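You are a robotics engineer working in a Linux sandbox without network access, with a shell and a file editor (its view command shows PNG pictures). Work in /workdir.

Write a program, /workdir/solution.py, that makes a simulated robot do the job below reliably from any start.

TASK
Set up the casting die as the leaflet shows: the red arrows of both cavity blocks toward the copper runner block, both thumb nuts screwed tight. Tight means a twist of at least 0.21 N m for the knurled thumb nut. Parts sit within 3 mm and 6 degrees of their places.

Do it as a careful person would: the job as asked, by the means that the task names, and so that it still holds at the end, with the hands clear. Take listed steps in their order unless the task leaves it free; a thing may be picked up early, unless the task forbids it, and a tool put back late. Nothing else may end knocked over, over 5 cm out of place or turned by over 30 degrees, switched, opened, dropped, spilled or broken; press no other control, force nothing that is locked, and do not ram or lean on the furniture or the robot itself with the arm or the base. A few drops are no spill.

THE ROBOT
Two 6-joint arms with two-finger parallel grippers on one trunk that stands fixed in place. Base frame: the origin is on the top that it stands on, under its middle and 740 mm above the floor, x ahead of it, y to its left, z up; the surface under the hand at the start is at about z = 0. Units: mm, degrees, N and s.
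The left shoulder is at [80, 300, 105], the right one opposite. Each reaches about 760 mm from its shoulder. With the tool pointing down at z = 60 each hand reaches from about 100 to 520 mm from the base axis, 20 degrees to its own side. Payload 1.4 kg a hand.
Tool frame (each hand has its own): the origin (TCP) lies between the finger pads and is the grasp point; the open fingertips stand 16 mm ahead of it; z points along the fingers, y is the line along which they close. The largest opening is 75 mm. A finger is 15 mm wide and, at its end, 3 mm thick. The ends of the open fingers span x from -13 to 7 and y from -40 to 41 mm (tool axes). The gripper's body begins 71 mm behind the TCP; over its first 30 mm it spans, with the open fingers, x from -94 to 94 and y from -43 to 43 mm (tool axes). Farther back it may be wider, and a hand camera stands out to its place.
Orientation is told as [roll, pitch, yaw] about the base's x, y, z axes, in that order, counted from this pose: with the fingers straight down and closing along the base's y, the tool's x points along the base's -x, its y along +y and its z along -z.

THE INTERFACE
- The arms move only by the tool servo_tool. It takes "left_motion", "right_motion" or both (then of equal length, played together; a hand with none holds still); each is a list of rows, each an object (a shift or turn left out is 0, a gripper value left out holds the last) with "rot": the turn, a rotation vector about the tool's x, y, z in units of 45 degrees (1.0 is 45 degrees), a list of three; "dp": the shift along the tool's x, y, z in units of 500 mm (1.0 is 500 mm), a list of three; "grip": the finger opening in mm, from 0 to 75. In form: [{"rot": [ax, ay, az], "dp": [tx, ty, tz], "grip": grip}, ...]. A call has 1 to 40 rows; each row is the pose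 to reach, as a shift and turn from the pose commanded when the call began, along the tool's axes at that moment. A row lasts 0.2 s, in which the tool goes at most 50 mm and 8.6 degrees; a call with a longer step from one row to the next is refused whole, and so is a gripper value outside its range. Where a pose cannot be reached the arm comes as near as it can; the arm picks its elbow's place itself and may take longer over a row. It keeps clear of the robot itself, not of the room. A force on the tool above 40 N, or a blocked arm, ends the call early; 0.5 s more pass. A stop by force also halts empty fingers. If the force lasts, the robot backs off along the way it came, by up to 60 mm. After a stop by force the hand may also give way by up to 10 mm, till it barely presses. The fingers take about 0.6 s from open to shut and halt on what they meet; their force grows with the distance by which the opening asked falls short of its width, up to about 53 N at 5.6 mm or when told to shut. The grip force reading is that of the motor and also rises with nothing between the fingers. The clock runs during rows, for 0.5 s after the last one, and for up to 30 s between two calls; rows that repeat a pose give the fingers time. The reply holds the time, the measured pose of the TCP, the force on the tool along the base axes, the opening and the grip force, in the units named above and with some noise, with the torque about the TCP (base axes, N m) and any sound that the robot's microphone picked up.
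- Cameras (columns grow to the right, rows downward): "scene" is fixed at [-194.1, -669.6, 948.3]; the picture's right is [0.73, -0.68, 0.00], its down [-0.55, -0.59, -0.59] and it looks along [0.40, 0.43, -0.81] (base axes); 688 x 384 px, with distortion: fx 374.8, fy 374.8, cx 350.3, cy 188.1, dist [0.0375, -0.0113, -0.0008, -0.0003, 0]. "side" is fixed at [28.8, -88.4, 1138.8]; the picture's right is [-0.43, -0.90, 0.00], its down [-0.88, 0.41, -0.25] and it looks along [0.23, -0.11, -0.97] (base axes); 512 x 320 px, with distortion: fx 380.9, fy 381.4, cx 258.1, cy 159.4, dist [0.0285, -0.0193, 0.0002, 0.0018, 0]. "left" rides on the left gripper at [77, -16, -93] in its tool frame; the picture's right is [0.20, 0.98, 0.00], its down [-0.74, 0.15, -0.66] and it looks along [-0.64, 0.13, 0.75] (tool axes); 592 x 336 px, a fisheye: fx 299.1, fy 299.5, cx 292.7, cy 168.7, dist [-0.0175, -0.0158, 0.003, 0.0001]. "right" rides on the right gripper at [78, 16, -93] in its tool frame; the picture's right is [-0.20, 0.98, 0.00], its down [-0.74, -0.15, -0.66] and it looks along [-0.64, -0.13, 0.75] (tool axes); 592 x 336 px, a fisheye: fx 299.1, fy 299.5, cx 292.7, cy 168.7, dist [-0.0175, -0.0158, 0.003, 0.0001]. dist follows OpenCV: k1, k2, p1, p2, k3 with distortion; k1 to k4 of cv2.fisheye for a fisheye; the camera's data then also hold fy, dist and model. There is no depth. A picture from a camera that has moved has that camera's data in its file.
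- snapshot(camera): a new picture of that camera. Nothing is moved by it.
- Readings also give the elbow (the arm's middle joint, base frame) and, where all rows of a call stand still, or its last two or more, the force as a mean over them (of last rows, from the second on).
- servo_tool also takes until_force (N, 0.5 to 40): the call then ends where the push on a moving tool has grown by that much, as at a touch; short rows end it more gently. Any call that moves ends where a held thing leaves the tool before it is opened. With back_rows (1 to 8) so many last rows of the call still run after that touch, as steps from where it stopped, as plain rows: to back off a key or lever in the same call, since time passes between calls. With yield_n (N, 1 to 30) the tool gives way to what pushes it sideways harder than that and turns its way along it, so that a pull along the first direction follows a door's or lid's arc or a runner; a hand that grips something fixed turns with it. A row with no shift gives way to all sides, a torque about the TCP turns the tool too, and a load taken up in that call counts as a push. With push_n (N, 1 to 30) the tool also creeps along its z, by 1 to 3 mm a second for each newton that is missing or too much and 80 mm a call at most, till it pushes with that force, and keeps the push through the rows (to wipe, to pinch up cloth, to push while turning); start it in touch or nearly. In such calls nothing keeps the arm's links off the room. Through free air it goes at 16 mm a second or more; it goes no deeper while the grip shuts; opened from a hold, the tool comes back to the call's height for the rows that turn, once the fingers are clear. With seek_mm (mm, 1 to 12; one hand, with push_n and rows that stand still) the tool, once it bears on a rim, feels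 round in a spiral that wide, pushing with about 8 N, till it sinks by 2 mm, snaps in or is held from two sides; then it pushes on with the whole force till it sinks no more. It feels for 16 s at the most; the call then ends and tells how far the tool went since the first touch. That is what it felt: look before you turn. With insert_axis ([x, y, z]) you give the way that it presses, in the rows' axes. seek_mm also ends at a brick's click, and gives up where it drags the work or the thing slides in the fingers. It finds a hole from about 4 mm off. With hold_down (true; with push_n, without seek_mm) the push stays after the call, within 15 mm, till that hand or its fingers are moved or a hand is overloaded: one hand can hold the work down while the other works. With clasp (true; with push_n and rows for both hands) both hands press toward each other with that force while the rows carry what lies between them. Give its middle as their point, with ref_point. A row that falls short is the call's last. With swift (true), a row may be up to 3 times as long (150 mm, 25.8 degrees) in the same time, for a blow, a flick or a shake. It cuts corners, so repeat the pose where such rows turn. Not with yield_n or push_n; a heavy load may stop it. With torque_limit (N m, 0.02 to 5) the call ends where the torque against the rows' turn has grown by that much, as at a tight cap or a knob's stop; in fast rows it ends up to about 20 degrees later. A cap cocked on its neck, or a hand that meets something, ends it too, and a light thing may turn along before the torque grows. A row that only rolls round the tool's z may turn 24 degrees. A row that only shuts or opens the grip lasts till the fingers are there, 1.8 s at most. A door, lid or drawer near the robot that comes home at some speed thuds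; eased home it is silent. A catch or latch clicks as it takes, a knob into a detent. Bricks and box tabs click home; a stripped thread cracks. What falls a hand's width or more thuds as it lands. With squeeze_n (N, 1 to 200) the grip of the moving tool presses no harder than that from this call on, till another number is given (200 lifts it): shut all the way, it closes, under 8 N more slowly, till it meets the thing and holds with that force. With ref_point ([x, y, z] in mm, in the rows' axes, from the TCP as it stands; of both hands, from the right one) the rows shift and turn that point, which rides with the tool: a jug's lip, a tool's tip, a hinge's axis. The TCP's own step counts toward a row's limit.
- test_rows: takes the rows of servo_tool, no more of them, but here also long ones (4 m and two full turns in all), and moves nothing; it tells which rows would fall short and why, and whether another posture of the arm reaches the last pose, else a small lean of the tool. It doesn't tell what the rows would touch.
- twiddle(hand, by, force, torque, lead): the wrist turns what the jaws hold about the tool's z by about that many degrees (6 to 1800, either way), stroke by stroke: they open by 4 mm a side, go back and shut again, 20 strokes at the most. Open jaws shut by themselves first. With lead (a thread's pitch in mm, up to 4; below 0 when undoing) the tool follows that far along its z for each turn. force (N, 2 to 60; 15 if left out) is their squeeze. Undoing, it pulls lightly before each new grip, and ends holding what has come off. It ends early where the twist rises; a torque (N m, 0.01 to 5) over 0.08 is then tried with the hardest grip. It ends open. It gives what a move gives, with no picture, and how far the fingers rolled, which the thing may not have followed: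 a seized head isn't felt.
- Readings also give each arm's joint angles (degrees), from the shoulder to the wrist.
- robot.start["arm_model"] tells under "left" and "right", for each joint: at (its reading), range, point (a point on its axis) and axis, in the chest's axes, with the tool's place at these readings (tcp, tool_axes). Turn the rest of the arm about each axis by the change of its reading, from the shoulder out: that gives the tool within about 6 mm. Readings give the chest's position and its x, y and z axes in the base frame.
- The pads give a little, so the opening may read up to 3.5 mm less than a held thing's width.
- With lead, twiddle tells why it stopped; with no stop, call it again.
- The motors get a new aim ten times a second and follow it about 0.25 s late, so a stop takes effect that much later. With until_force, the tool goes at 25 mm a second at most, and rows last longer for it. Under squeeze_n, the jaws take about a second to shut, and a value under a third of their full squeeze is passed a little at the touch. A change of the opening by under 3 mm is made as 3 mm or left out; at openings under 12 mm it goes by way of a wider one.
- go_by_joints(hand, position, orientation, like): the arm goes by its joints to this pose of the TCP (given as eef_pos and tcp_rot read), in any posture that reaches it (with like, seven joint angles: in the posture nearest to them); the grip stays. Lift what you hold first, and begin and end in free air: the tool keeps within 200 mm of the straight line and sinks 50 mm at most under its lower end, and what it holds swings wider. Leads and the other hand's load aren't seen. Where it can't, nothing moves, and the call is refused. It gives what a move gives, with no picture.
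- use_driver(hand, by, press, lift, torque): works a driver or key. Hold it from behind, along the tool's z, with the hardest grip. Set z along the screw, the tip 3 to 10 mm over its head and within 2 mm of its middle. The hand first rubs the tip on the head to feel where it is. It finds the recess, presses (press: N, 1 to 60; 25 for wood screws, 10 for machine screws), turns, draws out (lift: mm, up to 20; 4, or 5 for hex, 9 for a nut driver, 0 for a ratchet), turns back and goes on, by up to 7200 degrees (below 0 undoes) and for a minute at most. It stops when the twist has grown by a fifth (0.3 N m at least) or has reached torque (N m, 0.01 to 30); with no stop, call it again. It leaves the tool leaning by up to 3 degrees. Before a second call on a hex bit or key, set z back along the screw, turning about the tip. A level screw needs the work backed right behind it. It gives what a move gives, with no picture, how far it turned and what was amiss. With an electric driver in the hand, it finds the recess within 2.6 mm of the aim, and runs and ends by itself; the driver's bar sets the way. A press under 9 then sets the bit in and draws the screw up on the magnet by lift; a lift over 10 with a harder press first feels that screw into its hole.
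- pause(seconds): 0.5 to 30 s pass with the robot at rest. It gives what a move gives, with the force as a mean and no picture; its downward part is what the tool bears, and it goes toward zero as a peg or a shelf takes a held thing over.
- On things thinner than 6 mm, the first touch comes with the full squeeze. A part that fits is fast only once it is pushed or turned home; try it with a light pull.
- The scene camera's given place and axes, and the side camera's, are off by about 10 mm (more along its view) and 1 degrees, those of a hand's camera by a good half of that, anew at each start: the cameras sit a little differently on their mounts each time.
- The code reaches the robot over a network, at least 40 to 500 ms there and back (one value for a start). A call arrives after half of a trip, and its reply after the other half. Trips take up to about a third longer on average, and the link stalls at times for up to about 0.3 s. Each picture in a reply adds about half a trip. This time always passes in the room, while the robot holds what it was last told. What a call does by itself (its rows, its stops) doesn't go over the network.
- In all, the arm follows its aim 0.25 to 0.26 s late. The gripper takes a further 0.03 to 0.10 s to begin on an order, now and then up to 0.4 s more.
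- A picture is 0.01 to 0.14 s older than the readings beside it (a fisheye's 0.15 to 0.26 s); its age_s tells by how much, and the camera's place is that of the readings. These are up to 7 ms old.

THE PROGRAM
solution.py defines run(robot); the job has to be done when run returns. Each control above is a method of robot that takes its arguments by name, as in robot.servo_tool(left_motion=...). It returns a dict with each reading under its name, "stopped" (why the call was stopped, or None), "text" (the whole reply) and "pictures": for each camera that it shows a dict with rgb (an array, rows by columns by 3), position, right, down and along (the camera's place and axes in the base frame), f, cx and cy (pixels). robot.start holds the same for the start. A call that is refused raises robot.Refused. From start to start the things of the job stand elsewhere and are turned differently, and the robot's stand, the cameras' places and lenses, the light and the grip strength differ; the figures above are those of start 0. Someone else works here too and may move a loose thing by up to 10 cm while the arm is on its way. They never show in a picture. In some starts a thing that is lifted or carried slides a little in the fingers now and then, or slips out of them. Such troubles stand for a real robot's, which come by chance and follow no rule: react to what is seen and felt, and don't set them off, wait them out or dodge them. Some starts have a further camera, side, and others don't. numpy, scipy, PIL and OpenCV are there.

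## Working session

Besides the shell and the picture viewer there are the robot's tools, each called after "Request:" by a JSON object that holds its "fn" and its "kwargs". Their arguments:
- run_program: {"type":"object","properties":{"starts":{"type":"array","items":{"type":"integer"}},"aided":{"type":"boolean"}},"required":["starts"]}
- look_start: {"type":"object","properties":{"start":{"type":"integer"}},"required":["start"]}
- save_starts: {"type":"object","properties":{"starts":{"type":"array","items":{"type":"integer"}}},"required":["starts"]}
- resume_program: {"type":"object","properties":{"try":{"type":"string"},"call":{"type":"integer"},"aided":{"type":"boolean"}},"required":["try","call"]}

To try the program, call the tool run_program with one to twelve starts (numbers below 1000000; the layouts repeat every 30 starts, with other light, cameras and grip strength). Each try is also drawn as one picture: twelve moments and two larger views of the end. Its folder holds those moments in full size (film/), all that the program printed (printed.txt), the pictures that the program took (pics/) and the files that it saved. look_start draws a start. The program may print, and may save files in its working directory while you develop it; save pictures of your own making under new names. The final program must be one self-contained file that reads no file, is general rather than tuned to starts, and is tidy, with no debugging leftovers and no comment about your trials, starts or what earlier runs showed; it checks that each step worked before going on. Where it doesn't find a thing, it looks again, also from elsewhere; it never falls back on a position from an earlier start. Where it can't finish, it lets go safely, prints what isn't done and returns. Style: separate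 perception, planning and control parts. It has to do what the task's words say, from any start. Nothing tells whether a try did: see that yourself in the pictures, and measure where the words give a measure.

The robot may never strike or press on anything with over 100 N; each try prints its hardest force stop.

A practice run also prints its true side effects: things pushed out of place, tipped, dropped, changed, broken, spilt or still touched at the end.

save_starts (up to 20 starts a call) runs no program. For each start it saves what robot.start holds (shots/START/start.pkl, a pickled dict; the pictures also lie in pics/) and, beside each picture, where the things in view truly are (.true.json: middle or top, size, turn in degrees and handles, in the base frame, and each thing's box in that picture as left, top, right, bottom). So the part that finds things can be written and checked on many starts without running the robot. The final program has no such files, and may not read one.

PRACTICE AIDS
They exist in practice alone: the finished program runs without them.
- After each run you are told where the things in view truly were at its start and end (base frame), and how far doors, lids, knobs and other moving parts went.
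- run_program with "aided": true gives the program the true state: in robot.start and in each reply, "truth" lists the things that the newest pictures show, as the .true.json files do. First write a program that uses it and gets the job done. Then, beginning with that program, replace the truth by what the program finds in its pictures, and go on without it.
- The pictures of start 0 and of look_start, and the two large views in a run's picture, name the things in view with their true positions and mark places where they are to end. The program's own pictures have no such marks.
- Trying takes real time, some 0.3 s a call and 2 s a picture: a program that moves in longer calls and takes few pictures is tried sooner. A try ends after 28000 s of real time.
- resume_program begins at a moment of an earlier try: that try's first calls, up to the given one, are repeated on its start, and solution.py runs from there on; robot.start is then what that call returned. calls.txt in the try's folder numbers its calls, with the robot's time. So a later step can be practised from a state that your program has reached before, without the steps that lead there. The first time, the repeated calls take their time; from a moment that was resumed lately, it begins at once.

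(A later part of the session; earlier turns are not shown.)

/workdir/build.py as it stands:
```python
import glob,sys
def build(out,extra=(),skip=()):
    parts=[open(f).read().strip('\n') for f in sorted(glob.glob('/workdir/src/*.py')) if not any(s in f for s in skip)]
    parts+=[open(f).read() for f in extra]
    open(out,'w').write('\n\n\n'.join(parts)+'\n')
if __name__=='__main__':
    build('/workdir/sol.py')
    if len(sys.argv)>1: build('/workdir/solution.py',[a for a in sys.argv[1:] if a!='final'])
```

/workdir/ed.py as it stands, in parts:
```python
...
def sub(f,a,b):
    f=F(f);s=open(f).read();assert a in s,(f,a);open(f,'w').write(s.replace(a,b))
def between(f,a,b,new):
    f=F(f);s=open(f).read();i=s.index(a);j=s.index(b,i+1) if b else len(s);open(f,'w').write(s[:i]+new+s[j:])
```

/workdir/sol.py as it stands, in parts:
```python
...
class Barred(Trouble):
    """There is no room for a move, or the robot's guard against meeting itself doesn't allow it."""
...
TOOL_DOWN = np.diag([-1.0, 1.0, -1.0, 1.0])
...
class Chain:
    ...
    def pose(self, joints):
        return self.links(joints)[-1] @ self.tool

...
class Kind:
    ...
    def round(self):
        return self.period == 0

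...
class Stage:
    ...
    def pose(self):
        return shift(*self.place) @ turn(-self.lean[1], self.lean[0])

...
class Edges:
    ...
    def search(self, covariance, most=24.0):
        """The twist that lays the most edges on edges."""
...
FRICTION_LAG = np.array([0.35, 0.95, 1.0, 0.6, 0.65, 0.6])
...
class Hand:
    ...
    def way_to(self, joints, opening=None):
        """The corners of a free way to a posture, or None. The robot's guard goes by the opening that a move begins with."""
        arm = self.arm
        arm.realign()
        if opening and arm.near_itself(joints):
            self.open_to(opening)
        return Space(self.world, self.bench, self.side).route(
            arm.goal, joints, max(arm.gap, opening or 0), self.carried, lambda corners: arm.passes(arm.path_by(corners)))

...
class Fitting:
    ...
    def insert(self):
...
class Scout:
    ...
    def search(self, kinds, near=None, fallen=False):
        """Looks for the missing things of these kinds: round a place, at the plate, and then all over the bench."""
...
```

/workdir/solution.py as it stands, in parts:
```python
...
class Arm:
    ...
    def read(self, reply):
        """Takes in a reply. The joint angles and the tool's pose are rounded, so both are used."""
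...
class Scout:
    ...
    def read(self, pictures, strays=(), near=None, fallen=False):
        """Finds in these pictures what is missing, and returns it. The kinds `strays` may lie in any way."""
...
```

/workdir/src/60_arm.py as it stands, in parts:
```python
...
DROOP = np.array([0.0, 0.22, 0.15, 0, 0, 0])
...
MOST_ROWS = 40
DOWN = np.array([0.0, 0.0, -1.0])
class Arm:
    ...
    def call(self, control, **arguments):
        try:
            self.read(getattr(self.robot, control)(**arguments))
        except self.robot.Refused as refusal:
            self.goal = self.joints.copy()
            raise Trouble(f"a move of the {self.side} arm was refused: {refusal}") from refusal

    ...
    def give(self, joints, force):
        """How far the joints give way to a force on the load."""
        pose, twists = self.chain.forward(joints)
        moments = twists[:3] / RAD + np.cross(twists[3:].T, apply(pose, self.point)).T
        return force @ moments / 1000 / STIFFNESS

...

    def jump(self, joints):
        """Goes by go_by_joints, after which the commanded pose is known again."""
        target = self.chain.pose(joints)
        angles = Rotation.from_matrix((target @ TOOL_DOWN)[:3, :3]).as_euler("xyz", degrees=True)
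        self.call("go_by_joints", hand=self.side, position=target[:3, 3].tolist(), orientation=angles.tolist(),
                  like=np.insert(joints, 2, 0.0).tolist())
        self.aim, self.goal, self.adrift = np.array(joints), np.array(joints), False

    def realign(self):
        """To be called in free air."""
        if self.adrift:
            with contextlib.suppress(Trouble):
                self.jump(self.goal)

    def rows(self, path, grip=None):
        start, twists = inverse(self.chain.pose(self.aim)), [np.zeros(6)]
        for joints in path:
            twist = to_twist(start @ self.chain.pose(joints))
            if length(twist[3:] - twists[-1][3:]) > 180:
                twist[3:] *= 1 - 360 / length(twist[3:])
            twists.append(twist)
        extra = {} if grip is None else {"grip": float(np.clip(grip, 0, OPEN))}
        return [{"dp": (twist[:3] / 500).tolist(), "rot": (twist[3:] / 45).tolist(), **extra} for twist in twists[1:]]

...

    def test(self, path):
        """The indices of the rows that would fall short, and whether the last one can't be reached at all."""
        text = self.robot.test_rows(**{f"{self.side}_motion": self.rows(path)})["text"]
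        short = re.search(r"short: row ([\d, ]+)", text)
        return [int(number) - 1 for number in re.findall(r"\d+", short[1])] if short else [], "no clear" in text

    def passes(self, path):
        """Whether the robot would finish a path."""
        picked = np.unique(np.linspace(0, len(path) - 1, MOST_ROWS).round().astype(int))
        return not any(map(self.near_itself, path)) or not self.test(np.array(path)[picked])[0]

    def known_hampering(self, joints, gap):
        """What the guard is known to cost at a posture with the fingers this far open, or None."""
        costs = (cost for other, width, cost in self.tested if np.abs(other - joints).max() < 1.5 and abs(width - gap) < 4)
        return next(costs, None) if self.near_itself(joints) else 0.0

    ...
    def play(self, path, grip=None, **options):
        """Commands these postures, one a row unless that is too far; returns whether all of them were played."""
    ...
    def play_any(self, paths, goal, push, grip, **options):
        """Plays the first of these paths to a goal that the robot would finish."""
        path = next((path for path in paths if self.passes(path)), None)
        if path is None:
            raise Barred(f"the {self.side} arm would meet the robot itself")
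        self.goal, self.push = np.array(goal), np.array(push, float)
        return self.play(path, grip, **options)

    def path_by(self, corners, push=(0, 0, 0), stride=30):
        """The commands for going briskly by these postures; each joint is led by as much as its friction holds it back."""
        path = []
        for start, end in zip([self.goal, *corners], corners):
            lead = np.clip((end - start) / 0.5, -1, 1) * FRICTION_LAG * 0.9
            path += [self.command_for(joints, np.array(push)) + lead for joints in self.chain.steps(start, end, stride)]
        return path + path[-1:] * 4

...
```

```bash
cd /workdir && cat > /tmp/e3.py <<'EOF'
from ed import *
between('60','    def jump(self','    def rows(self','''    def jump(self, joints):
        """Goes by go_by_joints, after which the commanded pose is known again."""
        aim = joints - DROOP + self.give(joints, -self.weight * DOWN)
        target = self.chain.pose(aim)
        angles = Rotation.from_matrix((target @ TOOL_DOWN)[:3, :3]).as_euler("xyz", degrees=True)
        self.call("go_by_joints", hand=self.side, position=target[:3, 3].tolist(), orientation=angles.tolist(),
                  like=np.insert(aim, 2, 0.0).tolist())
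        self.aim, self.goal, self.droop = aim, np.array(joints), DROOP.copy()
        self.push, self.adrift = np.zeros(3), False

    def realign(self):
        """To be called in free air. That the robot has cut a command short may show only in where the arm comes to rest."""
        slack = FRICTION_LAG + 1.1 + 0.4 * np.abs(self.give(self.goal, self.weight * DOWN))
        if self.adrift or np.any(np.abs(self.joints - self.goal) > slack) or np.abs(self.droop - DROOP).max() > 0.55:
            with contextlib.suppress(Trouble):
                self.jump(self.goal)

''')
between('60','    def test(self, path):','    def known_hampering','''    def test(self, path):
        """The indices of the rows that would fall short, and whether the last one can't be reached at all."""
        if not any(map(self.near_itself, path)):
            return [], False
        picked = np.unique(np.linspace(0, len(path) - 1, MOST_ROWS).round().astype(int))
        text = self.robot.test_rows(**{f"{self.side}_motion": self.rows(np.array(path)[picked])})["text"]
        short = re.search(r"short: row ([\\d, ]+)", text)
        return [picked[int(number) - 1] for number in re.findall(r"\\d+", short[1])] if short else [], "no clear" in text

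''')
between('60','''        path = next((path for path in paths if''','    def path_by','''        for path in paths:
            short, barred = self.test(path)
            if barred:
                break
            if not short:
                self.goal, self.push = np.array(goal), np.array(push, float)
                return self.play(path, grip, **options)
        raise Barred(f"the {self.side} arm would meet the robot itself")

''')
sub('62','lambda corners: arm.passes(arm.path_by(corners)))','lambda corners: not arm.test(arm.path_by(corners))[0])')
EOF
python3 /tmp/e3.py && python3 build.py && python3 lint.py | grep -v "long\|foreign"; sed -n 60,86p src/60_arm.py >/dev/null; cat dev/rec.py | head -60; cat res.sh
```

```text
undefined set()
unused {'run'}
attrs never read {'force'}
import pickle as _pk, time as _tm, traceback as _tb, zlib as _zl, io as _io
np.set_printoptions(precision=2,suppress=True,linewidth=200)
class _Rec:
    def __init__(s,robot):
        s._r=robot;s.start=robot.start;s.Refused=robot.Refused;s.log=[];s.base=0
    def __getattr__(s,name):
        f=getattr(s._r,name)
        def g(**kw):
            try: o=f(**kw)
            except s.Refused as e:
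                s.log.append((name,kw,str(e)));raise
            c=dict(o);c['pictures']={k:{a:(b if a!='rgb' else cv2.imencode('.png',b)[1]) for a,b in p.items()} for k,p in o.get('pictures',{}).items()}
            s.log.append((name,kw,c));return o
        return g
_R=[None]
class _P(_pk.Pickler):
    def persistent_id(s,o):
        if isinstance(o,_Rec): return ('robot',0)
        if isinstance(o,Picture): return ('none',0)
        if isinstance(o,Kind): return ('g',[k for k,v in globals().items() if v is o and k.isupper()][0])
        if isinstance(o,type) and globals().get(o.__name__) is o and o.__module__==Kind.__module__: return ('g',o.__name__)
class _U(_pk.Unpickler):
    def persistent_load(s,p): return _R[0] if p[0]=='robot' else None if p[0]=='none' else globals()[p[1]]
def save(obj,name):
    n=_R[0].base+len(_R[0].log) if _R[0] else 0
    with open(f'ck_{name}.pkl','wb') as f: _P(f).dump((n,obj))
    return n
def restore(path):
    d=open(path,'rb').read();n,obj=_U(_io.BytesIO(d if d[0]==128 else _zl.decompress(d))).load()
    if _R[0]: _R[0].base=n
    return obj
def draw(hand,name,bodies,scale=2):
    p=hand.last;im=cv2.resize(p.rgb[...,::-1].astype(np.uint8),None,fx=scale,fy=scale,interpolation=cv2.INTER_CUBIC)
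    for b in bodies:
        v=hand.world.view(hand.side,b)[0]
        if v[2,3]<10: continue
        for u in Edges(p,b.kind.shape,v,hand.eyes.blockers(p,v,b.kind,b)).pixels: cv2.circle(im,tuple(np.round(((u+.5)*scale-.5)*16).astype(int).tolist()),14,(0,255,0),-1,cv2.LINE_AA,4)
    cv2.imwrite(f'my_{name}.png',im)
_run=globals().get('run')
def run(robot):
    r=_R[0]=_Rec(robot);t=_tm.process_time()
    try: _run(r)
    except Exception: _tb.print_exc()
    finally:
        _pk.dump((robot.start,r.log),open('log.pkl','wb'));print('cpu',round(_tm.process_time()-t),'calls',r.base+len(r.log))
#!/bin/bash
# res.sh run ck [devfile]
echo "CK='$(ls -d /workdir/runs/$1*)/ck_$2.pkl'" > /workdir/dev/ck.py
cd /workdir && python3 build.py dev/ck.py ${3:-dev/x4r.py} dev/rec.py dev/dbg.py
```

```bash
cd /workdir && python3 build.py dev/rec.py dev/dbg.py && python3 -c "import ast;ast.parse(open('solution.py').read())" && cp -r src src_047
```

```text
(no output)
```

Request:
{"fn": "run_program", "kwargs": {"starts": [121,125,127,131,141,142,130,138,134,123,149,122]}}

```text
start 121: the program ran to its end; ended at 1490 s after 1136 calls; force stops 0; side effects: none; picture: runs/047_start121/film.png
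truly, at the start (base frame, mm): copper runner block middle [484.0, 273.0, 19.0], turned 47.0 degrees; cavity block middle [136.0, 31.0, 10.0], turned 99.0 degrees; slot core middle [241.0, 356.0, 10.0], turned -88.0 degrees; cover block middle [133.0, -86.0, 6.0], turned -136.0 degrees; thick washer middle [289.0, 301.0, 6.0], turned 78.0 degrees; cavity block middle [274.0, -348.0, 10.0], turned -77.0 degrees; slot core middle [454.0, -184.0, 10.0], turned -73.0 degrees; cover block middle [152.0, -213.0, 6.0], turned 54.0 degrees; thick washer middle [378.0, -294.0, 6.0], turned -66.0 degrees; guide pillar middle [265.0, -440.0, 35.0], turned -114.0 degrees; guide pillar middle [311.0, -460.0, 35.0], turned -114.0 degrees; clamp plate middle [422.0, 65.0, 6.0], turned 81.0 degrees; sprue bush middle [367.0, -144.0, 12.0], turned 50.0 degrees; pouring cone middle [451.0, -330.0, 18.0], turned 121.0 degrees; knurled thumb nut middle [191.0, 121.0, 7.0], turned -100.0 degrees; knurled thumb nut middle [151.0, -487.0, 7.0], turned 11.0 degrees
truly, at the end (base frame, mm): copper runner block middle [285.0, -60.0, 29.0], turned 90.0 degrees; cavity block middle [285.0, -109.0, 26.0], turned 90.0 degrees; slot core middle [285.0, -10.0, 38.0], turned -90.0 degrees; cover block middle [285.0, -10.0, 42.0], turned -90.0 degrees; thick washer middle [289.0, 301.0, 6.0], turned 78.0 degrees; cavity block middle [285.0, -10.0, 26.0], turned -90.0 degrees; slot core middle [285.0, -109.0, 38.0], turned 90.0 degrees; cover block middle [285.0, -109.0, 42.0], turned -91.0 degrees; thick washer middle [378.0, -294.0, 6.0], turned -66.0 degrees; guide pillar middle [285.0, 60.0, 37.0], turned 12.0 degrees; guide pillar middle [285.0, -180.0, 37.0], turned -146.0 degrees;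 clamp plate middle [286.0, -60.0, 54.0], turned 90.0 degrees; sprue bush middle [353.0, -185.0, 14.0], turned -5.0 degrees; pouring cone middle [451.0, -330.0, 18.0], turned 121.0 degrees; knurled thumb nut middle [191.0, 121.0, 7.0], turned -100.0 degrees; knurled thumb nut middle [151.0, -487.0, 7.0], turned 11.0 degrees
Trouble: the slot core slipped out of the hand
  at 620
Trouble: the sprue bush slipped out of the hand
  at 1128
Stopped: no way is found to take the sprue bush to its place
Not done: sprue bush not in place, pouring cone not in place, thick washer not in place, thick washer not in place, thumb nut not in place, thumb nut not in place, thumb nut not tight, thumb nut not tight
cpu 77 calls 1136

start 125: the program ran to its end; ended at 2529 s after 2207 calls; force stops 0; side effects: none; picture: runs/047_start125/film.png
truly, at the start (base frame, mm): copper runner block middle [428.0, 117.0, 19.0], turned 116.0 degrees; cavity block middle [179.0, 68.0, 10.0], turned 162.0 degrees; slot core middle [159.0, -185.0, 10.0], turned 132.0 degrees; cover block middle [125.0, -95.0, 6.0], turned -10.0 degrees; thick washer middle [381.0, 4.0, 6.0], turned 153.0 degrees; cavity block middle [345.0, -487.0, 10.0], turned -38.0 degrees; slot core middle [430.0, -505.0, 10.0], turned 73.0 degrees; cover block middle [215.0, -773.0, 6.0], turned -61.0 degrees; thick washer middle [144.0, -387.0, 6.0], turned 106.0 degrees; guide pillar middle [245.0, -665.0, 35.0], turned -90.0 degrees; guide pillar middle [295.0, -665.0, 35.0], turned -90.0 degrees; clamp plate middle [413.0, -231.0, 6.0], turned -84.0 degrees; sprue bush middle [392.0, -739.0, 12.0], turned 68.0 degrees; pouring cone middle [143.0, -579.0, 18.0], turned -57.0 degrees; knurled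 thumb nut middle [251.0, -69.0, 7.0], turned -111.0 degrees; knurled thumb nut middle [124.0, -505.0, 7.0], turned -23.0 degrees
truly, at the end (base frame, mm): copper runner block middle [285.0, -260.0, 29.0], turned 90.0 degrees; cavity block middle [285.0, -211.0, 26.0], turned -90.0 degrees; slot core middle [284.0, -309.0, 38.0], turned 90.0 degrees; cover block middle [285.0, -210.0, 42.0], turned 90.0 degrees; thick washer middle [285.0, -162.0, 66.0], turned -106.0 degrees; cavity block middle [285.0, -309.0, 26.0], turned 90.0 degrees; slot core middle [285.0, -210.0, 38.0], turned -90.0 degrees; cover block middle [284.0, -308.0, 42.0], turned -90.0 degrees; thick washer middle [285.0, -357.0, 66.0], turned 42.0 degrees; guide pillar middle [285.0, -380.0, 37.0], turned -34.0 degrees; guide pillar middle [285.0, -140.0, 37.0], turned 149.0 degrees; clamp plate middle [284.0, -259.0, 54.0], turned -90.0 degrees; sprue bush middle [284.0, -259.0, 60.0], turned 51.0 degrees; pouring cone middle [284.0, -259.0, 82.0], turned 18.0 degrees; knurled thumb nut middle [285.0, -357.0, 79.0], turned 95.0 degrees; knurled thumb nut middle [285.0, -163.0, 79.0], turned 77.0 degrees
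The die is set up.
cpu 108 calls 2207

start 127: the program ran to its end; ended at 3738 s after 2737 calls; force stops 0; side effects: none; picture: runs/047_start127/film.png
truly, at the start (base frame, mm): copper runner block middle [466.0, 620.0, 19.0], turned -101.0 degrees; cavity block middle [235.0, 670.0, 10.0], turned 12.0 degrees; slot core middle [143.0, 542.0, 10.0], turned 34.0 degrees; cover block middle [384.0, 433.0, 6.0], turned -11.0 degrees; thick washer middle [122.0, 399.0, 6.0], turned 163.0 degrees; cavity block middle [349.0, 41.0, 10.0], turned -178.0 degrees; slot core middle [102.0, 102.0, 10.0], turned -88.0 degrees; cover block middle [377.0, -216.0, 6.0], turned -135.0 degrees; thick washer middle [144.0, -257.0, 6.0], turned 21.0 degrees; guide pillar middle [232.0, -35.0, 35.0], turned -89.0 degrees; guide pillar middle [282.0, -35.0, 35.0], turned -89.0 degrees; clamp plate middle [412.0, 250.0, 6.0], turned -97.0 degrees; sprue bush middle [458.0, -85.0, 12.0], turned 95.0 degrees; pouring cone middle [145.0, -146.0, 18.0], turned 76.0 degrees; knurled thumb nut middle [349.0, 589.0, 7.0], turned 85.0 degrees; knurled thumb nut middle [212.0, -105.0, 7.0], turned -151.0 degrees
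truly, at the end (base frame, mm): copper runner block middle [285.0, 240.0, 29.0], turned -90.0 degrees; cavity block middle [285.0, 289.0, 26.0], turned -90.0 degrees; slot core middle [285.0, 289.0, 38.0], turned -90.0 degrees; cover block middle [286.0, 289.0, 42.0], turned -90.0 degrees; thick washer middle [285.0, 143.0, 66.0], turned 77.0 degrees; cavity block middle [285.0, 190.0, 26.0], turned 90.0 degrees; slot core middle [285.0, 190.0, 38.0], turned -90.0 degrees; cover block middle [285.0, 190.0, 42.0], turned -90.0 degrees; thick washer middle [285.0, 338.0, 66.0], turned 97.0 degrees; guide pillar middle [285.0, 360.0, 37.0], turned 58.0 degrees; guide pillar middle [285.0, 120.0, 37.0], turned 148.0 degrees; clamp plate middle [285.0, 239.0, 54.0], turned 90.0 degrees; sprue bush middle [285.0, 239.0, 60.0], turned -160.0 degrees; pouring cone middle [285.0, 238.0, 82.0], turned 33.0 degrees; knurled thumb nut middle [285.0, 143.0, 79.0], turned -48.0 degrees; knurled thumb nut middle [285.0, 337.0, 79.0], turned -34.0 degrees
Trouble: the thick washer doesn't go in
  at 2064
The die is set up.
cpu 135 calls 2737

start 131: the program ran to its end; ended at 1744 s after 1161 calls; force stops 0; side effects: none; picture: runs/047_start131/film.png
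truly, at the start (base frame, mm): copper runner block middle [394.0, 216.0, 19.0], turned -165.0 degrees; cavity block middle [513.0, 321.0, 10.0], turned 63.0 degrees; slot core middle [213.0, 81.0, 10.0], turned 76.0 degrees; cover block middle [298.0, 317.0, 6.0], turned -167.0 degrees; thick washer middle [199.0, 268.0, 6.0], turned -87.0 degrees; cavity block middle [142.0, -114.0, 10.0], turned 67.0 degrees; slot core middle [410.0, -153.0, 10.0], turned 27.0 degrees; cover block middle [134.0, 30.0, 6.0], turned -8.0 degrees; thick washer middle [467.0, -192.0, 6.0], turned 60.0 degrees; guide pillar middle [257.0, -279.0, 35.0], turned -104.0 degrees; guide pillar middle [306.0, -291.0, 35.0], turned -104.0 degrees; clamp plate middle [415.0, 38.0, 6.0], turned -79.0 degrees; sprue bush middle [444.0, -438.0, 12.0], turned -47.0 degrees; pouring cone middle [176.0, -270.0, 18.0], turned 146.0 degrees; knurled thumb nut middle [386.0, 336.0, 7.0], turned 93.0 degrees; knurled thumb nut middle [295.0, -451.0, 7.0], turned -10.0 degrees
truly, at the end (base frame, mm): copper runner block middle [285.0, 40.0, 29.0], turned -90.0 degrees; cavity block middle [285.0, 89.0, 26.0], turned -90.0 degrees; slot core middle [285.0, 89.0, 38.0], turned 90.0 degrees; cover block middle [285.0, -9.0, 42.0], turned 89.0 degrees; thick washer middle [199.0, 268.0, 6.0], turned -87.0 degrees; cavity block middle [285.0, -9.0, 26.0], turned 90.0 degrees; slot core middle [285.0, -9.0, 38.0], turned 90.0 degrees; cover block middle [285.0, 89.0, 42.0], turned -90.0 degrees; thick washer middle [467.0, -192.0, 6.0], turned 60.0 degrees; guide pillar middle [257.0, -279.0, 35.0], turned -104.0 degrees; guide pillar middle [306.0, -291.0, 35.0], turned -104.0 degrees; clamp plate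 middle [415.0, 38.0, 6.0], turned -79.0 degrees; sprue bush middle [444.0, -438.0, 12.0], turned -47.0 degrees; pouring cone middle [176.0, -270.0, 18.0], turned 146.0 degrees; knurled thumb nut middle [386.0, 336.0, 7.0], turned 93.0 degrees; knurled thumb nut middle [295.0, -451.0, 7.0], turned -10.0 degrees
Trouble: the cover block slipped out of the hand
  at 810
Stopped: no cover block is found
Not done: cover block not in place, guide pillar not in place, guide pillar not in place, clamp plate not in place, sprue bush not in place, pouring cone not in place, thick washer not in place, thick washer not in place, thumb nut not in place, thumb nut not in place, thumb nut not tight, thumb nut not tight
cpu 149 calls 1161

start 141: the program ran to its end; ended at 3062 s after 1888 calls; force stops 0; side effects: none; picture: runs/047_start141/film.png
truly, at the start (base frame, mm): copper runner block middle [139.0, 113.0, 19.0], turned 27.0 degrees; cavity block middle [266.0, 282.0, 10.0], turned 72.0 degrees; slot core middle [496.0, 307.0, 10.0], turned 92.0 degrees; cover block middle [375.0, 311.0, 6.0], turned -7.0 degrees; thick washer middle [183.0, 426.0, 6.0], turned 121.0 degrees; cavity block middle [169.0, -67.0, 10.0], turned -78.0 degrees; slot core middle [507.0, -381.0, 10.0], turned 77.0 degrees; cover block middle [426.0, -493.0, 6.0], turned -144.0 degrees; thick washer middle [427.0, -250.0, 6.0], turned 114.0 degrees; guide pillar middle [239.0, -366.0, 35.0], turned -89.0 degrees; guide pillar middle [289.0, -365.0, 35.0], turned -89.0 degrees; clamp plate middle [422.0, 21.0, 6.0], turned 80.0 degrees; sprue bush middle [473.0, -461.0, 12.0], turned -160.0 degrees; pouring cone middle [170.0, -389.0, 18.0], turned -116.0 degrees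; knurled thumb nut middle [155.0, 370.0, 7.0], turned 105.0 degrees; knurled thumb nut middle [390.0, -297.0, 7.0], turned 84.0 degrees
truly, at the end (base frame, mm): copper runner block middle [285.0, 40.0, 29.0], turned 90.0 degrees; cavity block middle [285.0, -9.0, 26.0], turned 90.0 degrees; slot core middle [285.0, 89.0, 38.0], turned -90.0 degrees; cover block middle [284.0, 90.0, 42.0], turned -90.0 degrees; thick washer middle [285.0, 137.0, 66.0], turned -30.0 degrees; cavity block middle [285.0, 89.0, 26.0], turned -90.0 degrees; slot core middle [285.0, -9.0, 38.0], turned -90.0 degrees; cover block middle [285.0, -9.0, 42.0], turned -90.0 degrees; thick washer middle [285.0, -57.0, 66.0], turned 132.0 degrees; guide pillar middle [285.0, 160.0, 37.0], turned -149.0 degrees; guide pillar middle [285.0, -80.0, 37.0], turned -135.0 degrees; clamp plate middle [284.0, 39.0, 54.0], turned -90.0 degrees; sprue bush middle [284.0, 39.0, 60.0], turned -140.0 degrees; pouring cone middle [284.0, 40.0, 82.0], turned 64.0 degrees; knurled thumb nut middle [285.0, 137.0, 79.0], turned 61.0 degrees; knurled thumb nut middle [285.0, -57.0, 79.0], turned 72.0 degrees
Trouble: the sprue bush slipped out of the hand
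  at 1120
The die is set up.
cpu 131 calls 1888

start 142: the program ran to its end; ended at 2862 s after 2694 calls; force stops 0; side effects: none; picture: runs/047_start142/film.png
truly, at the start (base frame, mm): copper runner block middle [408.0, 357.0, 19.0], turned 37.0 degrees; cavity block middle [408.0, 510.0, 10.0], turned -82.0 degrees; slot core middle [309.0, 471.0, 10.0], turned -12.0 degrees; cover block middle [106.0, 92.0, 6.0], turned -17.0 degrees; thick washer middle [228.0, 414.0, 6.0], turned -133.0 degrees; cavity block middle [458.0, -131.0, 10.0], turned -40.0 degrees; slot core middle [540.0, -165.0, 10.0], turned -166.0 degrees; cover block middle [203.0, -75.0, 6.0], turned 72.0 degrees; thick washer middle [325.0, -356.0, 6.0], turned 63.0 degrees; guide pillar middle [253.0, -281.0, 35.0], turned -84.0 degrees; guide pillar middle [302.0, -276.0, 35.0], turned -84.0 degrees; clamp plate middle [435.0, 146.0, 6.0], turned -92.0 degrees; sprue bush middle [165.0, -211.0, 12.0], turned 69.0 degrees; pouring cone middle [336.0, -178.0, 18.0], turned 48.0 degrees; knurled thumb nut middle [530.0, 470.0, 7.0], turned -166.0 degrees; knurled thumb nut middle [361.0, -45.0, 7.0], turned 43.0 degrees
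truly, at the end (base frame, mm): copper runner block middle [285.0, 140.0, 29.0], turned 90.0 degrees; cavity block middle [285.0, 190.0, 26.0], turned -90.0 degrees; slot core middle [285.0, 190.0, 38.0], turned -90.0 degrees; cover block middle [285.0, 190.0, 42.0], turned -90.0 degrees; thick washer middle [285.0, 236.0, 66.0], turned 132.0 degrees; cavity block middle [285.0, 90.0, 26.0], turned 90.0 degrees; slot core middle [285.0, 90.0, 38.0], turned -90.0 degrees; cover block middle [284.0, 90.0, 42.0], turned 90.0 degrees; guide pillar middle [285.0, 260.0, 37.0], turned 165.0 degrees; clamp plate middle [284.0, 139.0, 54.0], turned -90.0 degrees; sprue bush middle [284.0, 139.0, 60.0], turned -155.0 degrees; pouring cone middle [284.0, 139.0, 82.0], turned 33.0 degrees; knurled thumb nut middle [285.0, 237.0, 79.0], turned -18.0 degrees; knurled thumb nut middle [285.0, 43.0, 79.0], turned -146.0 degrees; wooden pin stand middle [337.0, -273.0, 11.0], turned -84.0 degrees; die bolster middle [285.0, 140.0, 45.0], turned -90.0 degrees
The die is set up.
cpu 133 calls 2694

start 130: the program ran to its end; ended at 4622 s after 3611 calls; force stops 0; side effects: none; picture: runs/047_start130/film.png
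truly, at the start (base frame, mm): copper runner block middle [296.0, 239.0, 19.0], turned 153.0 degrees; cavity block middle [145.0, 23.0, 10.0], turned 178.0 degrees; slot core middle [1.0, 225.0, 10.0], turned -59.0 degrees; cover block middle [349.0, 131.0, 6.0], turned 3.0 degrees; thick washer middle [215.0, 11.0, 6.0], turned -87.0 degrees; cavity block middle [369.0, -429.0, 10.0], turned 135.0 degrees; slot core middle [384.0, -300.0, 10.0], turned 82.0 degrees; cover block middle [8.0, -112.0, 6.0], turned 19.0 degrees; thick washer middle [28.0, -499.0, 6.0], turned 48.0 degrees; guide pillar middle [157.0, -630.0, 35.0], turned -76.0 degrees; guide pillar middle [206.0, -619.0, 35.0], turned -76.0 degrees; clamp plate middle [326.0, -88.0, 6.0], turned -90.0 degrees; sprue bush middle [258.0, -649.0, 12.0], turned 149.0 degrees; pouring cone middle [250.0, -441.0, 18.0], turned 82.0 degrees; knurled thumb nut middle [-63.0, -52.0, 7.0], turned 5.0 degrees; knurled thumb nut middle [310.0, -522.0, 7.0], turned -173.0 degrees
truly, at the end (base frame, mm): copper runner block middle [185.0, -160.0, 29.0], turned 90.0 degrees; cavity block middle [185.0, -209.0, 26.0], turned 90.0 degrees; slot core middle [186.0, -110.0, 38.0], turned -90.0 degrees; cover block middle [186.0, -110.0, 42.0], turned -90.0 degrees; thick washer middle [185.0, -257.0, 66.0], turned -131.0 degrees; cavity block middle [185.0, -110.0, 26.0], turned -90.0 degrees; slot core middle [184.0, -209.0, 38.0], turned -90.0 degrees; cover block middle [184.0, -209.0, 42.0], turned -90.0 degrees; thick washer middle [185.0, -62.0, 66.0], turned -148.0 degrees; guide pillar middle [185.0, -280.0, 37.0], turned -76.0 degrees; guide pillar middle [185.0, -40.0, 37.0], turned 31.0 degrees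; clamp plate middle [184.0, -160.0, 54.0], turned -90.0 degrees; sprue bush middle [184.0, -160.0, 60.0], turned -77.0 degrees; pouring cone middle [184.0, -160.0, 82.0], turned 172.0 degrees; knurled thumb nut middle [185.0, -257.0, 79.0], turned 89.0 degrees; knurled thumb nut middle [185.0, -63.0, 79.0], turned -67.0 degrees
Trouble: the copper runner block doesn't go in
  at 472
Trouble: the copper runner block doesn't go in
  at 872
Trouble: the slot core isn't where it was
  at 1402
Trouble: the slot core isn't where it was
  at 1559
Trouble: the right arm fell short of a pose
  at 1962
The die is set up.
cpu 167 calls 3611

start 138: the program ran to its end; ended at 2975 s after 3213 calls; force stops 0; side effects: none; picture: runs/047_start138/film.png
truly, at the start (base frame, mm): copper runner block middle [297.0, 79.0, 19.0], turned -29.0 degrees; cavity block middle [179.0, 167.0, 10.0], turned 140.0 degrees; slot core middle [376.0, 168.0, 10.0], turned 167.0 degrees; cover block middle [398.0, 87.0, 6.0], turned -168.0 degrees; thick washer middle [79.0, -179.0, 6.0], turned -69.0 degrees; cavity block middle [385.0, -477.0, 10.0], turned 164.0 degrees; slot core middle [40.0, -546.0, 10.0], turned 167.0 degrees; cover block middle [400.0, -759.0, 6.0], turned 51.0 degrees; thick washer middle [484.0, -657.0, 6.0], turned 146.0 degrees; guide pillar middle [209.0, -662.0, 35.0], turned -91.0 degrees; guide pillar middle [259.0, -663.0, 35.0], turned -91.0 degrees; clamp plate middle [398.0, -192.0, 6.0], turned -82.0 degrees; sprue bush middle [417.0, -292.0, 24.0], turned 7.0 degrees; pouring cone middle [271.0, -490.0, 18.0], turned -95.0 degrees; knurled thumb nut middle [449.0, 14.0, 7.0], turned -70.0 degrees; knurled thumb nut middle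 [382.0, -590.0, 7.0], turned 41.0 degrees
truly, at the end (base frame, mm): copper runner block middle [285.0, -260.0, 29.0], turned -90.0 degrees; cavity block middle [285.0, -309.0, 26.0], turned 90.0 degrees; slot core middle [285.0, -211.0, 38.0], turned 90.0 degrees; cover block middle [285.0, -211.0, 42.0], turned -90.0 degrees; thick washer middle [285.0, -357.0, 66.0], turned 128.0 degrees; cavity block middle [285.0, -211.0, 26.0], turned -90.0 degrees; slot core middle [284.0, -309.0, 38.0], turned 90.0 degrees; cover block middle [285.0, -309.0, 42.0], turned 90.0 degrees; thick washer middle [285.0, -163.0, 66.0], turned 145.0 degrees; guide pillar middle [285.0, -380.0, 37.0], turned 0.0 degrees; guide pillar middle [285.0, -140.0, 37.0], turned 59.0 degrees; clamp plate middle [285.0, -259.0, 54.0], turned 90.0 degrees; sprue bush middle [284.0, -260.0, 60.0], turned -55.0 degrees; pouring cone middle [284.0, -260.0, 82.0], turned -49.0 degrees; knurled thumb nut middle [285.0, -163.0, 79.0], turned -117.0 degrees; knurled thumb nut middle [285.0, -357.0, 79.0], turned -76.0 degrees
Trouble: the cavity block isn't where it was
  at 464
Trouble: the right arm would meet the robot itself
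  at 2612
The die is set up.
cpu 134 calls 3213

start 134: the program ran to its end; ended at 2770 s after 2005 calls; force stops 0; side effects: none; picture: runs/047_start134/film.png
truly, at the start (base frame, mm): copper runner block middle [188.0, -126.0, 19.0], turned 148.0 degrees; cavity block middle [90.0, 90.0, 10.0], turned 117.0 degrees; slot core middle [467.0, -283.0, 10.0], turned 67.0 degrees; cover block middle [210.0, 22.0, 6.0], turned 107.0 degrees; thick washer middle [212.0, -53.0, 6.0], turned -11.0 degrees; cavity block middle [272.0, -478.0, 10.0], turned 36.0 degrees; slot core middle [430.0, -454.0, 10.0], turned -145.0 degrees; cover block middle [450.0, -747.0, 6.0], turned 165.0 degrees; thick washer middle [204.0, -474.0, 6.0], turned 179.0 degrees; guide pillar middle [245.0, -665.0, 35.0], turned -90.0 degrees; guide pillar middle [295.0, -665.0, 35.0], turned -90.0 degrees; clamp plate middle [393.0, -239.0, 6.0], turned -97.0 degrees; sprue bush middle [120.0, -566.0, 14.0], turned 11.0 degrees; pouring cone middle [268.0, -595.0, 18.0], turned -159.0 degrees; knurled thumb nut middle [343.0, 42.0, 7.0], turned 147.0 degrees; knurled thumb nut middle [111.0, -533.0, 7.0], turned 69.0 degrees
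truly, at the end (base frame, mm): copper runner block middle [285.0, -260.0, 29.0], turned 90.0 degrees; cavity block middle [285.0, -309.0, 26.0], turned 90.0 degrees; slot core middle [285.0, -310.0, 38.0], turned -90.0 degrees; cover block middle [285.0, -210.0, 42.0], turned 90.0 degrees; thick washer middle [285.0, -163.0, 66.0], turned -10.0 degrees; cavity block middle [285.0, -211.0, 26.0], turned -90.0 degrees; slot core middle [285.0, -210.0, 38.0], turned -90.0 degrees; cover block middle [285.0, -309.0, 42.0], turned 90.0 degrees; thick washer middle [285.0, -357.0, 66.0], turned 165.0 degrees; guide pillar middle [285.0, -140.0, 37.0], turned 92.0 degrees; guide pillar middle [285.0, -380.0, 37.0], turned 124.0 degrees; clamp plate middle [284.0, -259.0, 54.0], turned -90.0 degrees; sprue bush middle [284.0, -260.0, 60.0], turned 13.0 degrees; pouring cone middle [284.0, -260.0, 82.0], turned -54.0 degrees; knurled thumb nut middle [285.0, -163.0, 79.0], turned 119.0 degrees; knurled thumb nut middle [285.0, -357.0, 79.0], turned 71.0 degrees
The die is set up.
cpu 120 calls 2005

start 123: the program ran to its end; ended at 2933 s after 2638 calls; force stops 0; side effects: none; picture: runs/047_start123/film.png
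truly, at the start (base frame, mm): copper runner block middle [229.0, 85.0, 19.0], turned -97.0 degrees; cavity block middle [334.0, 72.0, 10.0], turned -138.0 degrees; slot core middle [530.0, 162.0, 10.0], turned -121.0 degrees; cover block middle [92.0, -125.0, 6.0], turned 41.0 degrees; thick washer middle [416.0, 24.0, 6.0], turned -97.0 degrees; cavity block middle [250.0, -441.0, 10.0], turned 172.0 degrees; slot core middle [251.0, -697.0, 10.0], turned -87.0 degrees; cover block middle [183.0, -237.0, 6.0], turned -110.0 degrees; thick washer middle [328.0, -406.0, 6.0], turned 5.0 degrees; guide pillar middle [128.0, -566.0, 35.0], turned -107.0 degrees; guide pillar middle [175.0, -581.0, 35.0], turned -107.0 degrees; clamp plate middle [464.0, -191.0, 6.0], turned -88.0 degrees; sprue bush middle [230.0, -653.0, 14.0], turned -17.0 degrees; pouring cone middle [189.0, -538.0, 19.0], turned 144.0 degrees; knurled thumb nut middle [198.0, 7.0, 7.0], turned 73.0 degrees; knurled thumb nut middle [368.0, -544.0, 7.0], turned 139.0 degrees
truly, at the end (base frame, mm): copper runner block middle [285.0, -160.0, 29.0], turned -90.0 degrees; cavity block middle [285.0, -111.0, 26.0], turned -90.0 degrees; slot core middle [285.0, -111.0, 38.0], turned 90.0 degrees; cover block middle [284.0, -209.0, 42.0], turned 90.0 degrees; thick washer middle [285.0, -257.0, 66.0], turned 169.0 degrees; cavity block middle [285.0, -209.0, 26.0], turned 90.0 degrees; slot core middle [284.0, -209.0, 38.0], turned 90.0 degrees; cover block middle [285.0, -111.0, 42.0], turned -90.0 degrees; thick washer middle [286.0, -63.0, 66.0], turned 93.0 degrees; guide pillar middle [285.0, -280.0, 37.0], turned -75.0 degrees; clamp plate middle [284.0, -159.0, 54.0], turned -90.0 degrees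; sprue bush middle [285.0, -160.0, 60.0], turned 103.0 degrees; pouring cone middle [285.0, -160.0, 82.0], turned -83.0 degrees; knurled thumb nut middle [285.0, -257.0, 79.0], turned 11.0 degrees; knurled thumb nut middle [285.0, -63.0, 79.0], turned -132.0 degrees; wooden pin stand middle [209.0, -592.0, 11.0], turned -107.0 degrees
The die is set up.
cpu 122 calls 2638

start 149: the program ran to its end; ended at 3052 s after 2617 calls; force stops 0; side effects: none; picture: runs/047_start149/film.png
truly, at the start (base frame, mm): copper runner block middle [263.0, 404.0, 19.0], turned -119.0 degrees; cavity block middle [179.0, 219.0, 10.0], turned -88.0 degrees; slot core middle [434.0, 390.0, 10.0], turned -55.0 degrees; cover block middle [392.0, 539.0, 6.0], turned -20.0 degrees; thick washer middle [370.0, 392.0, 6.0], turned -104.0 degrees; cavity block middle [112.0, 72.0, 10.0], turned -40.0 degrees; slot core middle [114.0, -160.0, 10.0], turned 13.0 degrees; cover block middle [395.0, -52.0, 6.0], turned 157.0 degrees; thick washer middle [134.0, -6.0, 6.0], turned -48.0 degrees; guide pillar middle [271.0, -325.0, 35.0], turned -68.0 degrees; guide pillar middle [318.0, -307.0, 35.0], turned -68.0 degrees; clamp plate middle [403.0, 190.0, 6.0], turned 84.0 degrees; sprue bush middle [372.0, -193.0, 12.0], turned 96.0 degrees; pouring cone middle [408.0, 128.0, 30.0], turned 145.0 degrees; knurled thumb nut middle [278.0, 525.0, 7.0], turned -145.0 degrees; knurled thumb nut middle [485.0, -172.0, 7.0], turned 78.0 degrees
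truly, at the end (base frame, mm): copper runner block middle [285.0, 140.0, 29.0], turned -90.0 degrees; cavity block middle [285.0, 90.0, 26.0], turned 90.0 degrees; cover block middle [285.0, 189.0, 42.0], turned -90.0 degrees; thick washer middle [285.0, 236.0, 66.0], turned 179.0 degrees; cavity block middle [285.0, 189.0, 26.0], turned -90.0 degrees; slot core middle [285.0, 90.0, 38.0], turned -90.0 degrees; cover block middle [285.0, 90.0, 42.0], turned -90.0 degrees; thick washer middle [285.0, 43.0, 66.0], turned -33.0 degrees; guide pillar middle [285.0, 260.0, 37.0], turned 165.0 degrees; guide pillar middle [285.0, 20.0, 37.0], turned 15.0 degrees; clamp plate middle [284.0, 139.0, 54.0], turned 90.0 degrees; sprue bush middle [285.0, 140.0, 60.0], turned 172.0 degrees; pouring cone middle [285.0, 139.0, 82.0], turned 144.0 degrees; knurled thumb nut middle [285.0, 237.0, 79.0], turned 59.0 degrees; knurled thumb nut middle [285.0, 43.0, 79.0], turned 117.0 degrees; wooden pin stand middle [351.0, -294.0, 11.0], turned -68.0 degrees
The die is set up.
cpu 135 calls 2617

start 122: the program ran to its end; ended at 3672 s after 2777 calls; force stops 0; side effects: none; picture: runs/047_start122/film.png
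truly, at the start (base frame, mm): copper runner block middle [504.0, 234.0, 19.0], turned 27.0 degrees; cavity block middle [284.0, 311.0, 10.0], turned -145.0 degrees; slot core middle [273.0, 43.0, 10.0], turned -86.0 degrees; cover block middle [94.0, -143.0, 6.0], turned -32.0 degrees; thick washer middle [227.0, 155.0, 6.0], turned 12.0 degrees; cavity block middle [322.0, -389.0, 10.0], turned -95.0 degrees; slot core middle [473.0, -343.0, 10.0], turned 92.0 degrees; cover block middle [435.0, -472.0, 6.0], turned -61.0 degrees; thick washer middle [370.0, -167.0, 6.0], turned -124.0 degrees; guide pillar middle [165.0, -594.0, 35.0], turned -64.0 degrees; guide pillar middle [210.0, -572.0, 35.0], turned -64.0 degrees; clamp plate middle [460.0, -124.0, 6.0], turned -90.0 degrees; sprue bush middle [494.0, -445.0, 12.0], turned -123.0 degrees; pouring cone middle [163.0, -428.0, 18.0], turned 131.0 degrees; knurled thumb nut middle [377.0, 128.0, 7.0], turned -141.0 degrees; knurled thumb nut middle [207.0, -213.0, 7.0], turned 171.0 degrees
truly, at the end (base frame, mm): copper runner block middle [285.0, -160.0, 29.0], turned -90.0 degrees; cavity block middle [285.0, -110.0, 26.0], turned -90.0 degrees; slot core middle [284.0, -110.0, 38.0], turned -90.0 degrees; cover block middle [284.0, -209.0, 42.0], turned -90.0 degrees; thick washer middle [285.0, -63.0, 66.0], turned 119.0 degrees; cavity block middle [285.0, -209.0, 26.0], turned 90.0 degrees; cover block middle [284.0, -110.0, 42.0], turned 90.0 degrees; thick washer middle [285.0, -256.0, 66.0], turned -151.0 degrees; guide pillar middle [285.0, -280.0, 37.0], turned -76.0 degrees; guide pillar middle [285.0, -40.0, 37.0], turned 104.0 degrees; clamp plate middle [284.0, -159.0, 54.0], turned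 90.0 degrees; sprue bush middle [284.0, -159.0, 60.0], turned -105.0 degrees; pouring cone middle [284.0, -159.0, 82.0], turned -32.0 degrees; knurled thumb nut middle [285.0, -63.0, 79.0], turned 12.0 degrees; knurled thumb nut middle [285.0, -257.0, 79.0], turned 96.0 degrees; wooden pin stand middle [241.0, -558.0, 11.0], turned -64.0 degrees
Trouble: the slot core isn't where it was
  at 1423
The die is set up.
cpu 129 calls 2777
```

```bash
cd /workdir && ls && wc -l src/* && ls runs | tail -15
```

```text
__pycache__
build.py
bundle0.py
dev
e1.py
e2.py
e3.py
ed.py
geo0.py
kin0.py
lib0.py
lib1.py
lint.py
pics
res.sh
runs
shots
sol.py
solution.py
src
src_042
src_043
src_045
src_047
src_pre_planner
start0
t1.py
t10.py
t11.py
t12.py
t13.py
t14.py
t15.py
t16.py
t17.py
t18.py
t19.py
t2.py
t20.py
t21.py
t22.py
t23.py
t24.py
t25.py
t26.py
t27.py
t28.py
t29.py
t3.py
t30.py
t31.py
t32.py
t33.py
t34.py
t35.py
t36.py
t37.py
t38.py
t39.py
t4.py
t40.py
t41.py
t42.py
t43.py
t44.py
t45.py
t46.py
t47.py
t48.py
t49.py
t5.py
t50.py
t51.py
t52.py
t53.py
t54.py
t55.py
t56.py
t57.py
t58.py
t59.py
t6.py
t60.py
t61.out
t61.py
t62.py
t63.py
t64.py
t65.py
t66.py
t67.py
t68.py
t69.py
t7.py
t70.py
t71.py
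t72.py
t73.py
t74.py
t75.py
t76.py
t77.py
t78.py
t8.py
t9.py
t_list.py
tl.py
tools_montage.py
v
vis0.py
    41 src/00_head.py
    86 src/10_geometry.py
    90 src/20_chain.py
   260 src/22_shapes.py
    82 src/24_kinds.py
    88 src/26_die.py
    97 src/30_picture.py
   131 src/32_match.py
   231 src/34_world.py
    93 src/36_finder.py
   300 src/38_eyes.py
    61 src/39_bench.py
   101 src/50_space.py
   357 src/52_planner.py
   192 src/60_arm.py
   187 src/62_hand.py
    94 src/64_fitting.py
   134 src/66_screwing.py
   171 src/68_scout.py
   159 src/70_job.py
  2955 total
045_start92
045_start98
046_start92
047_start121
047_start122
047_start123
047_start125
047_start127
047_start130
047_start131
047_start134
047_start138
047_start141
047_start142
047_start149
```

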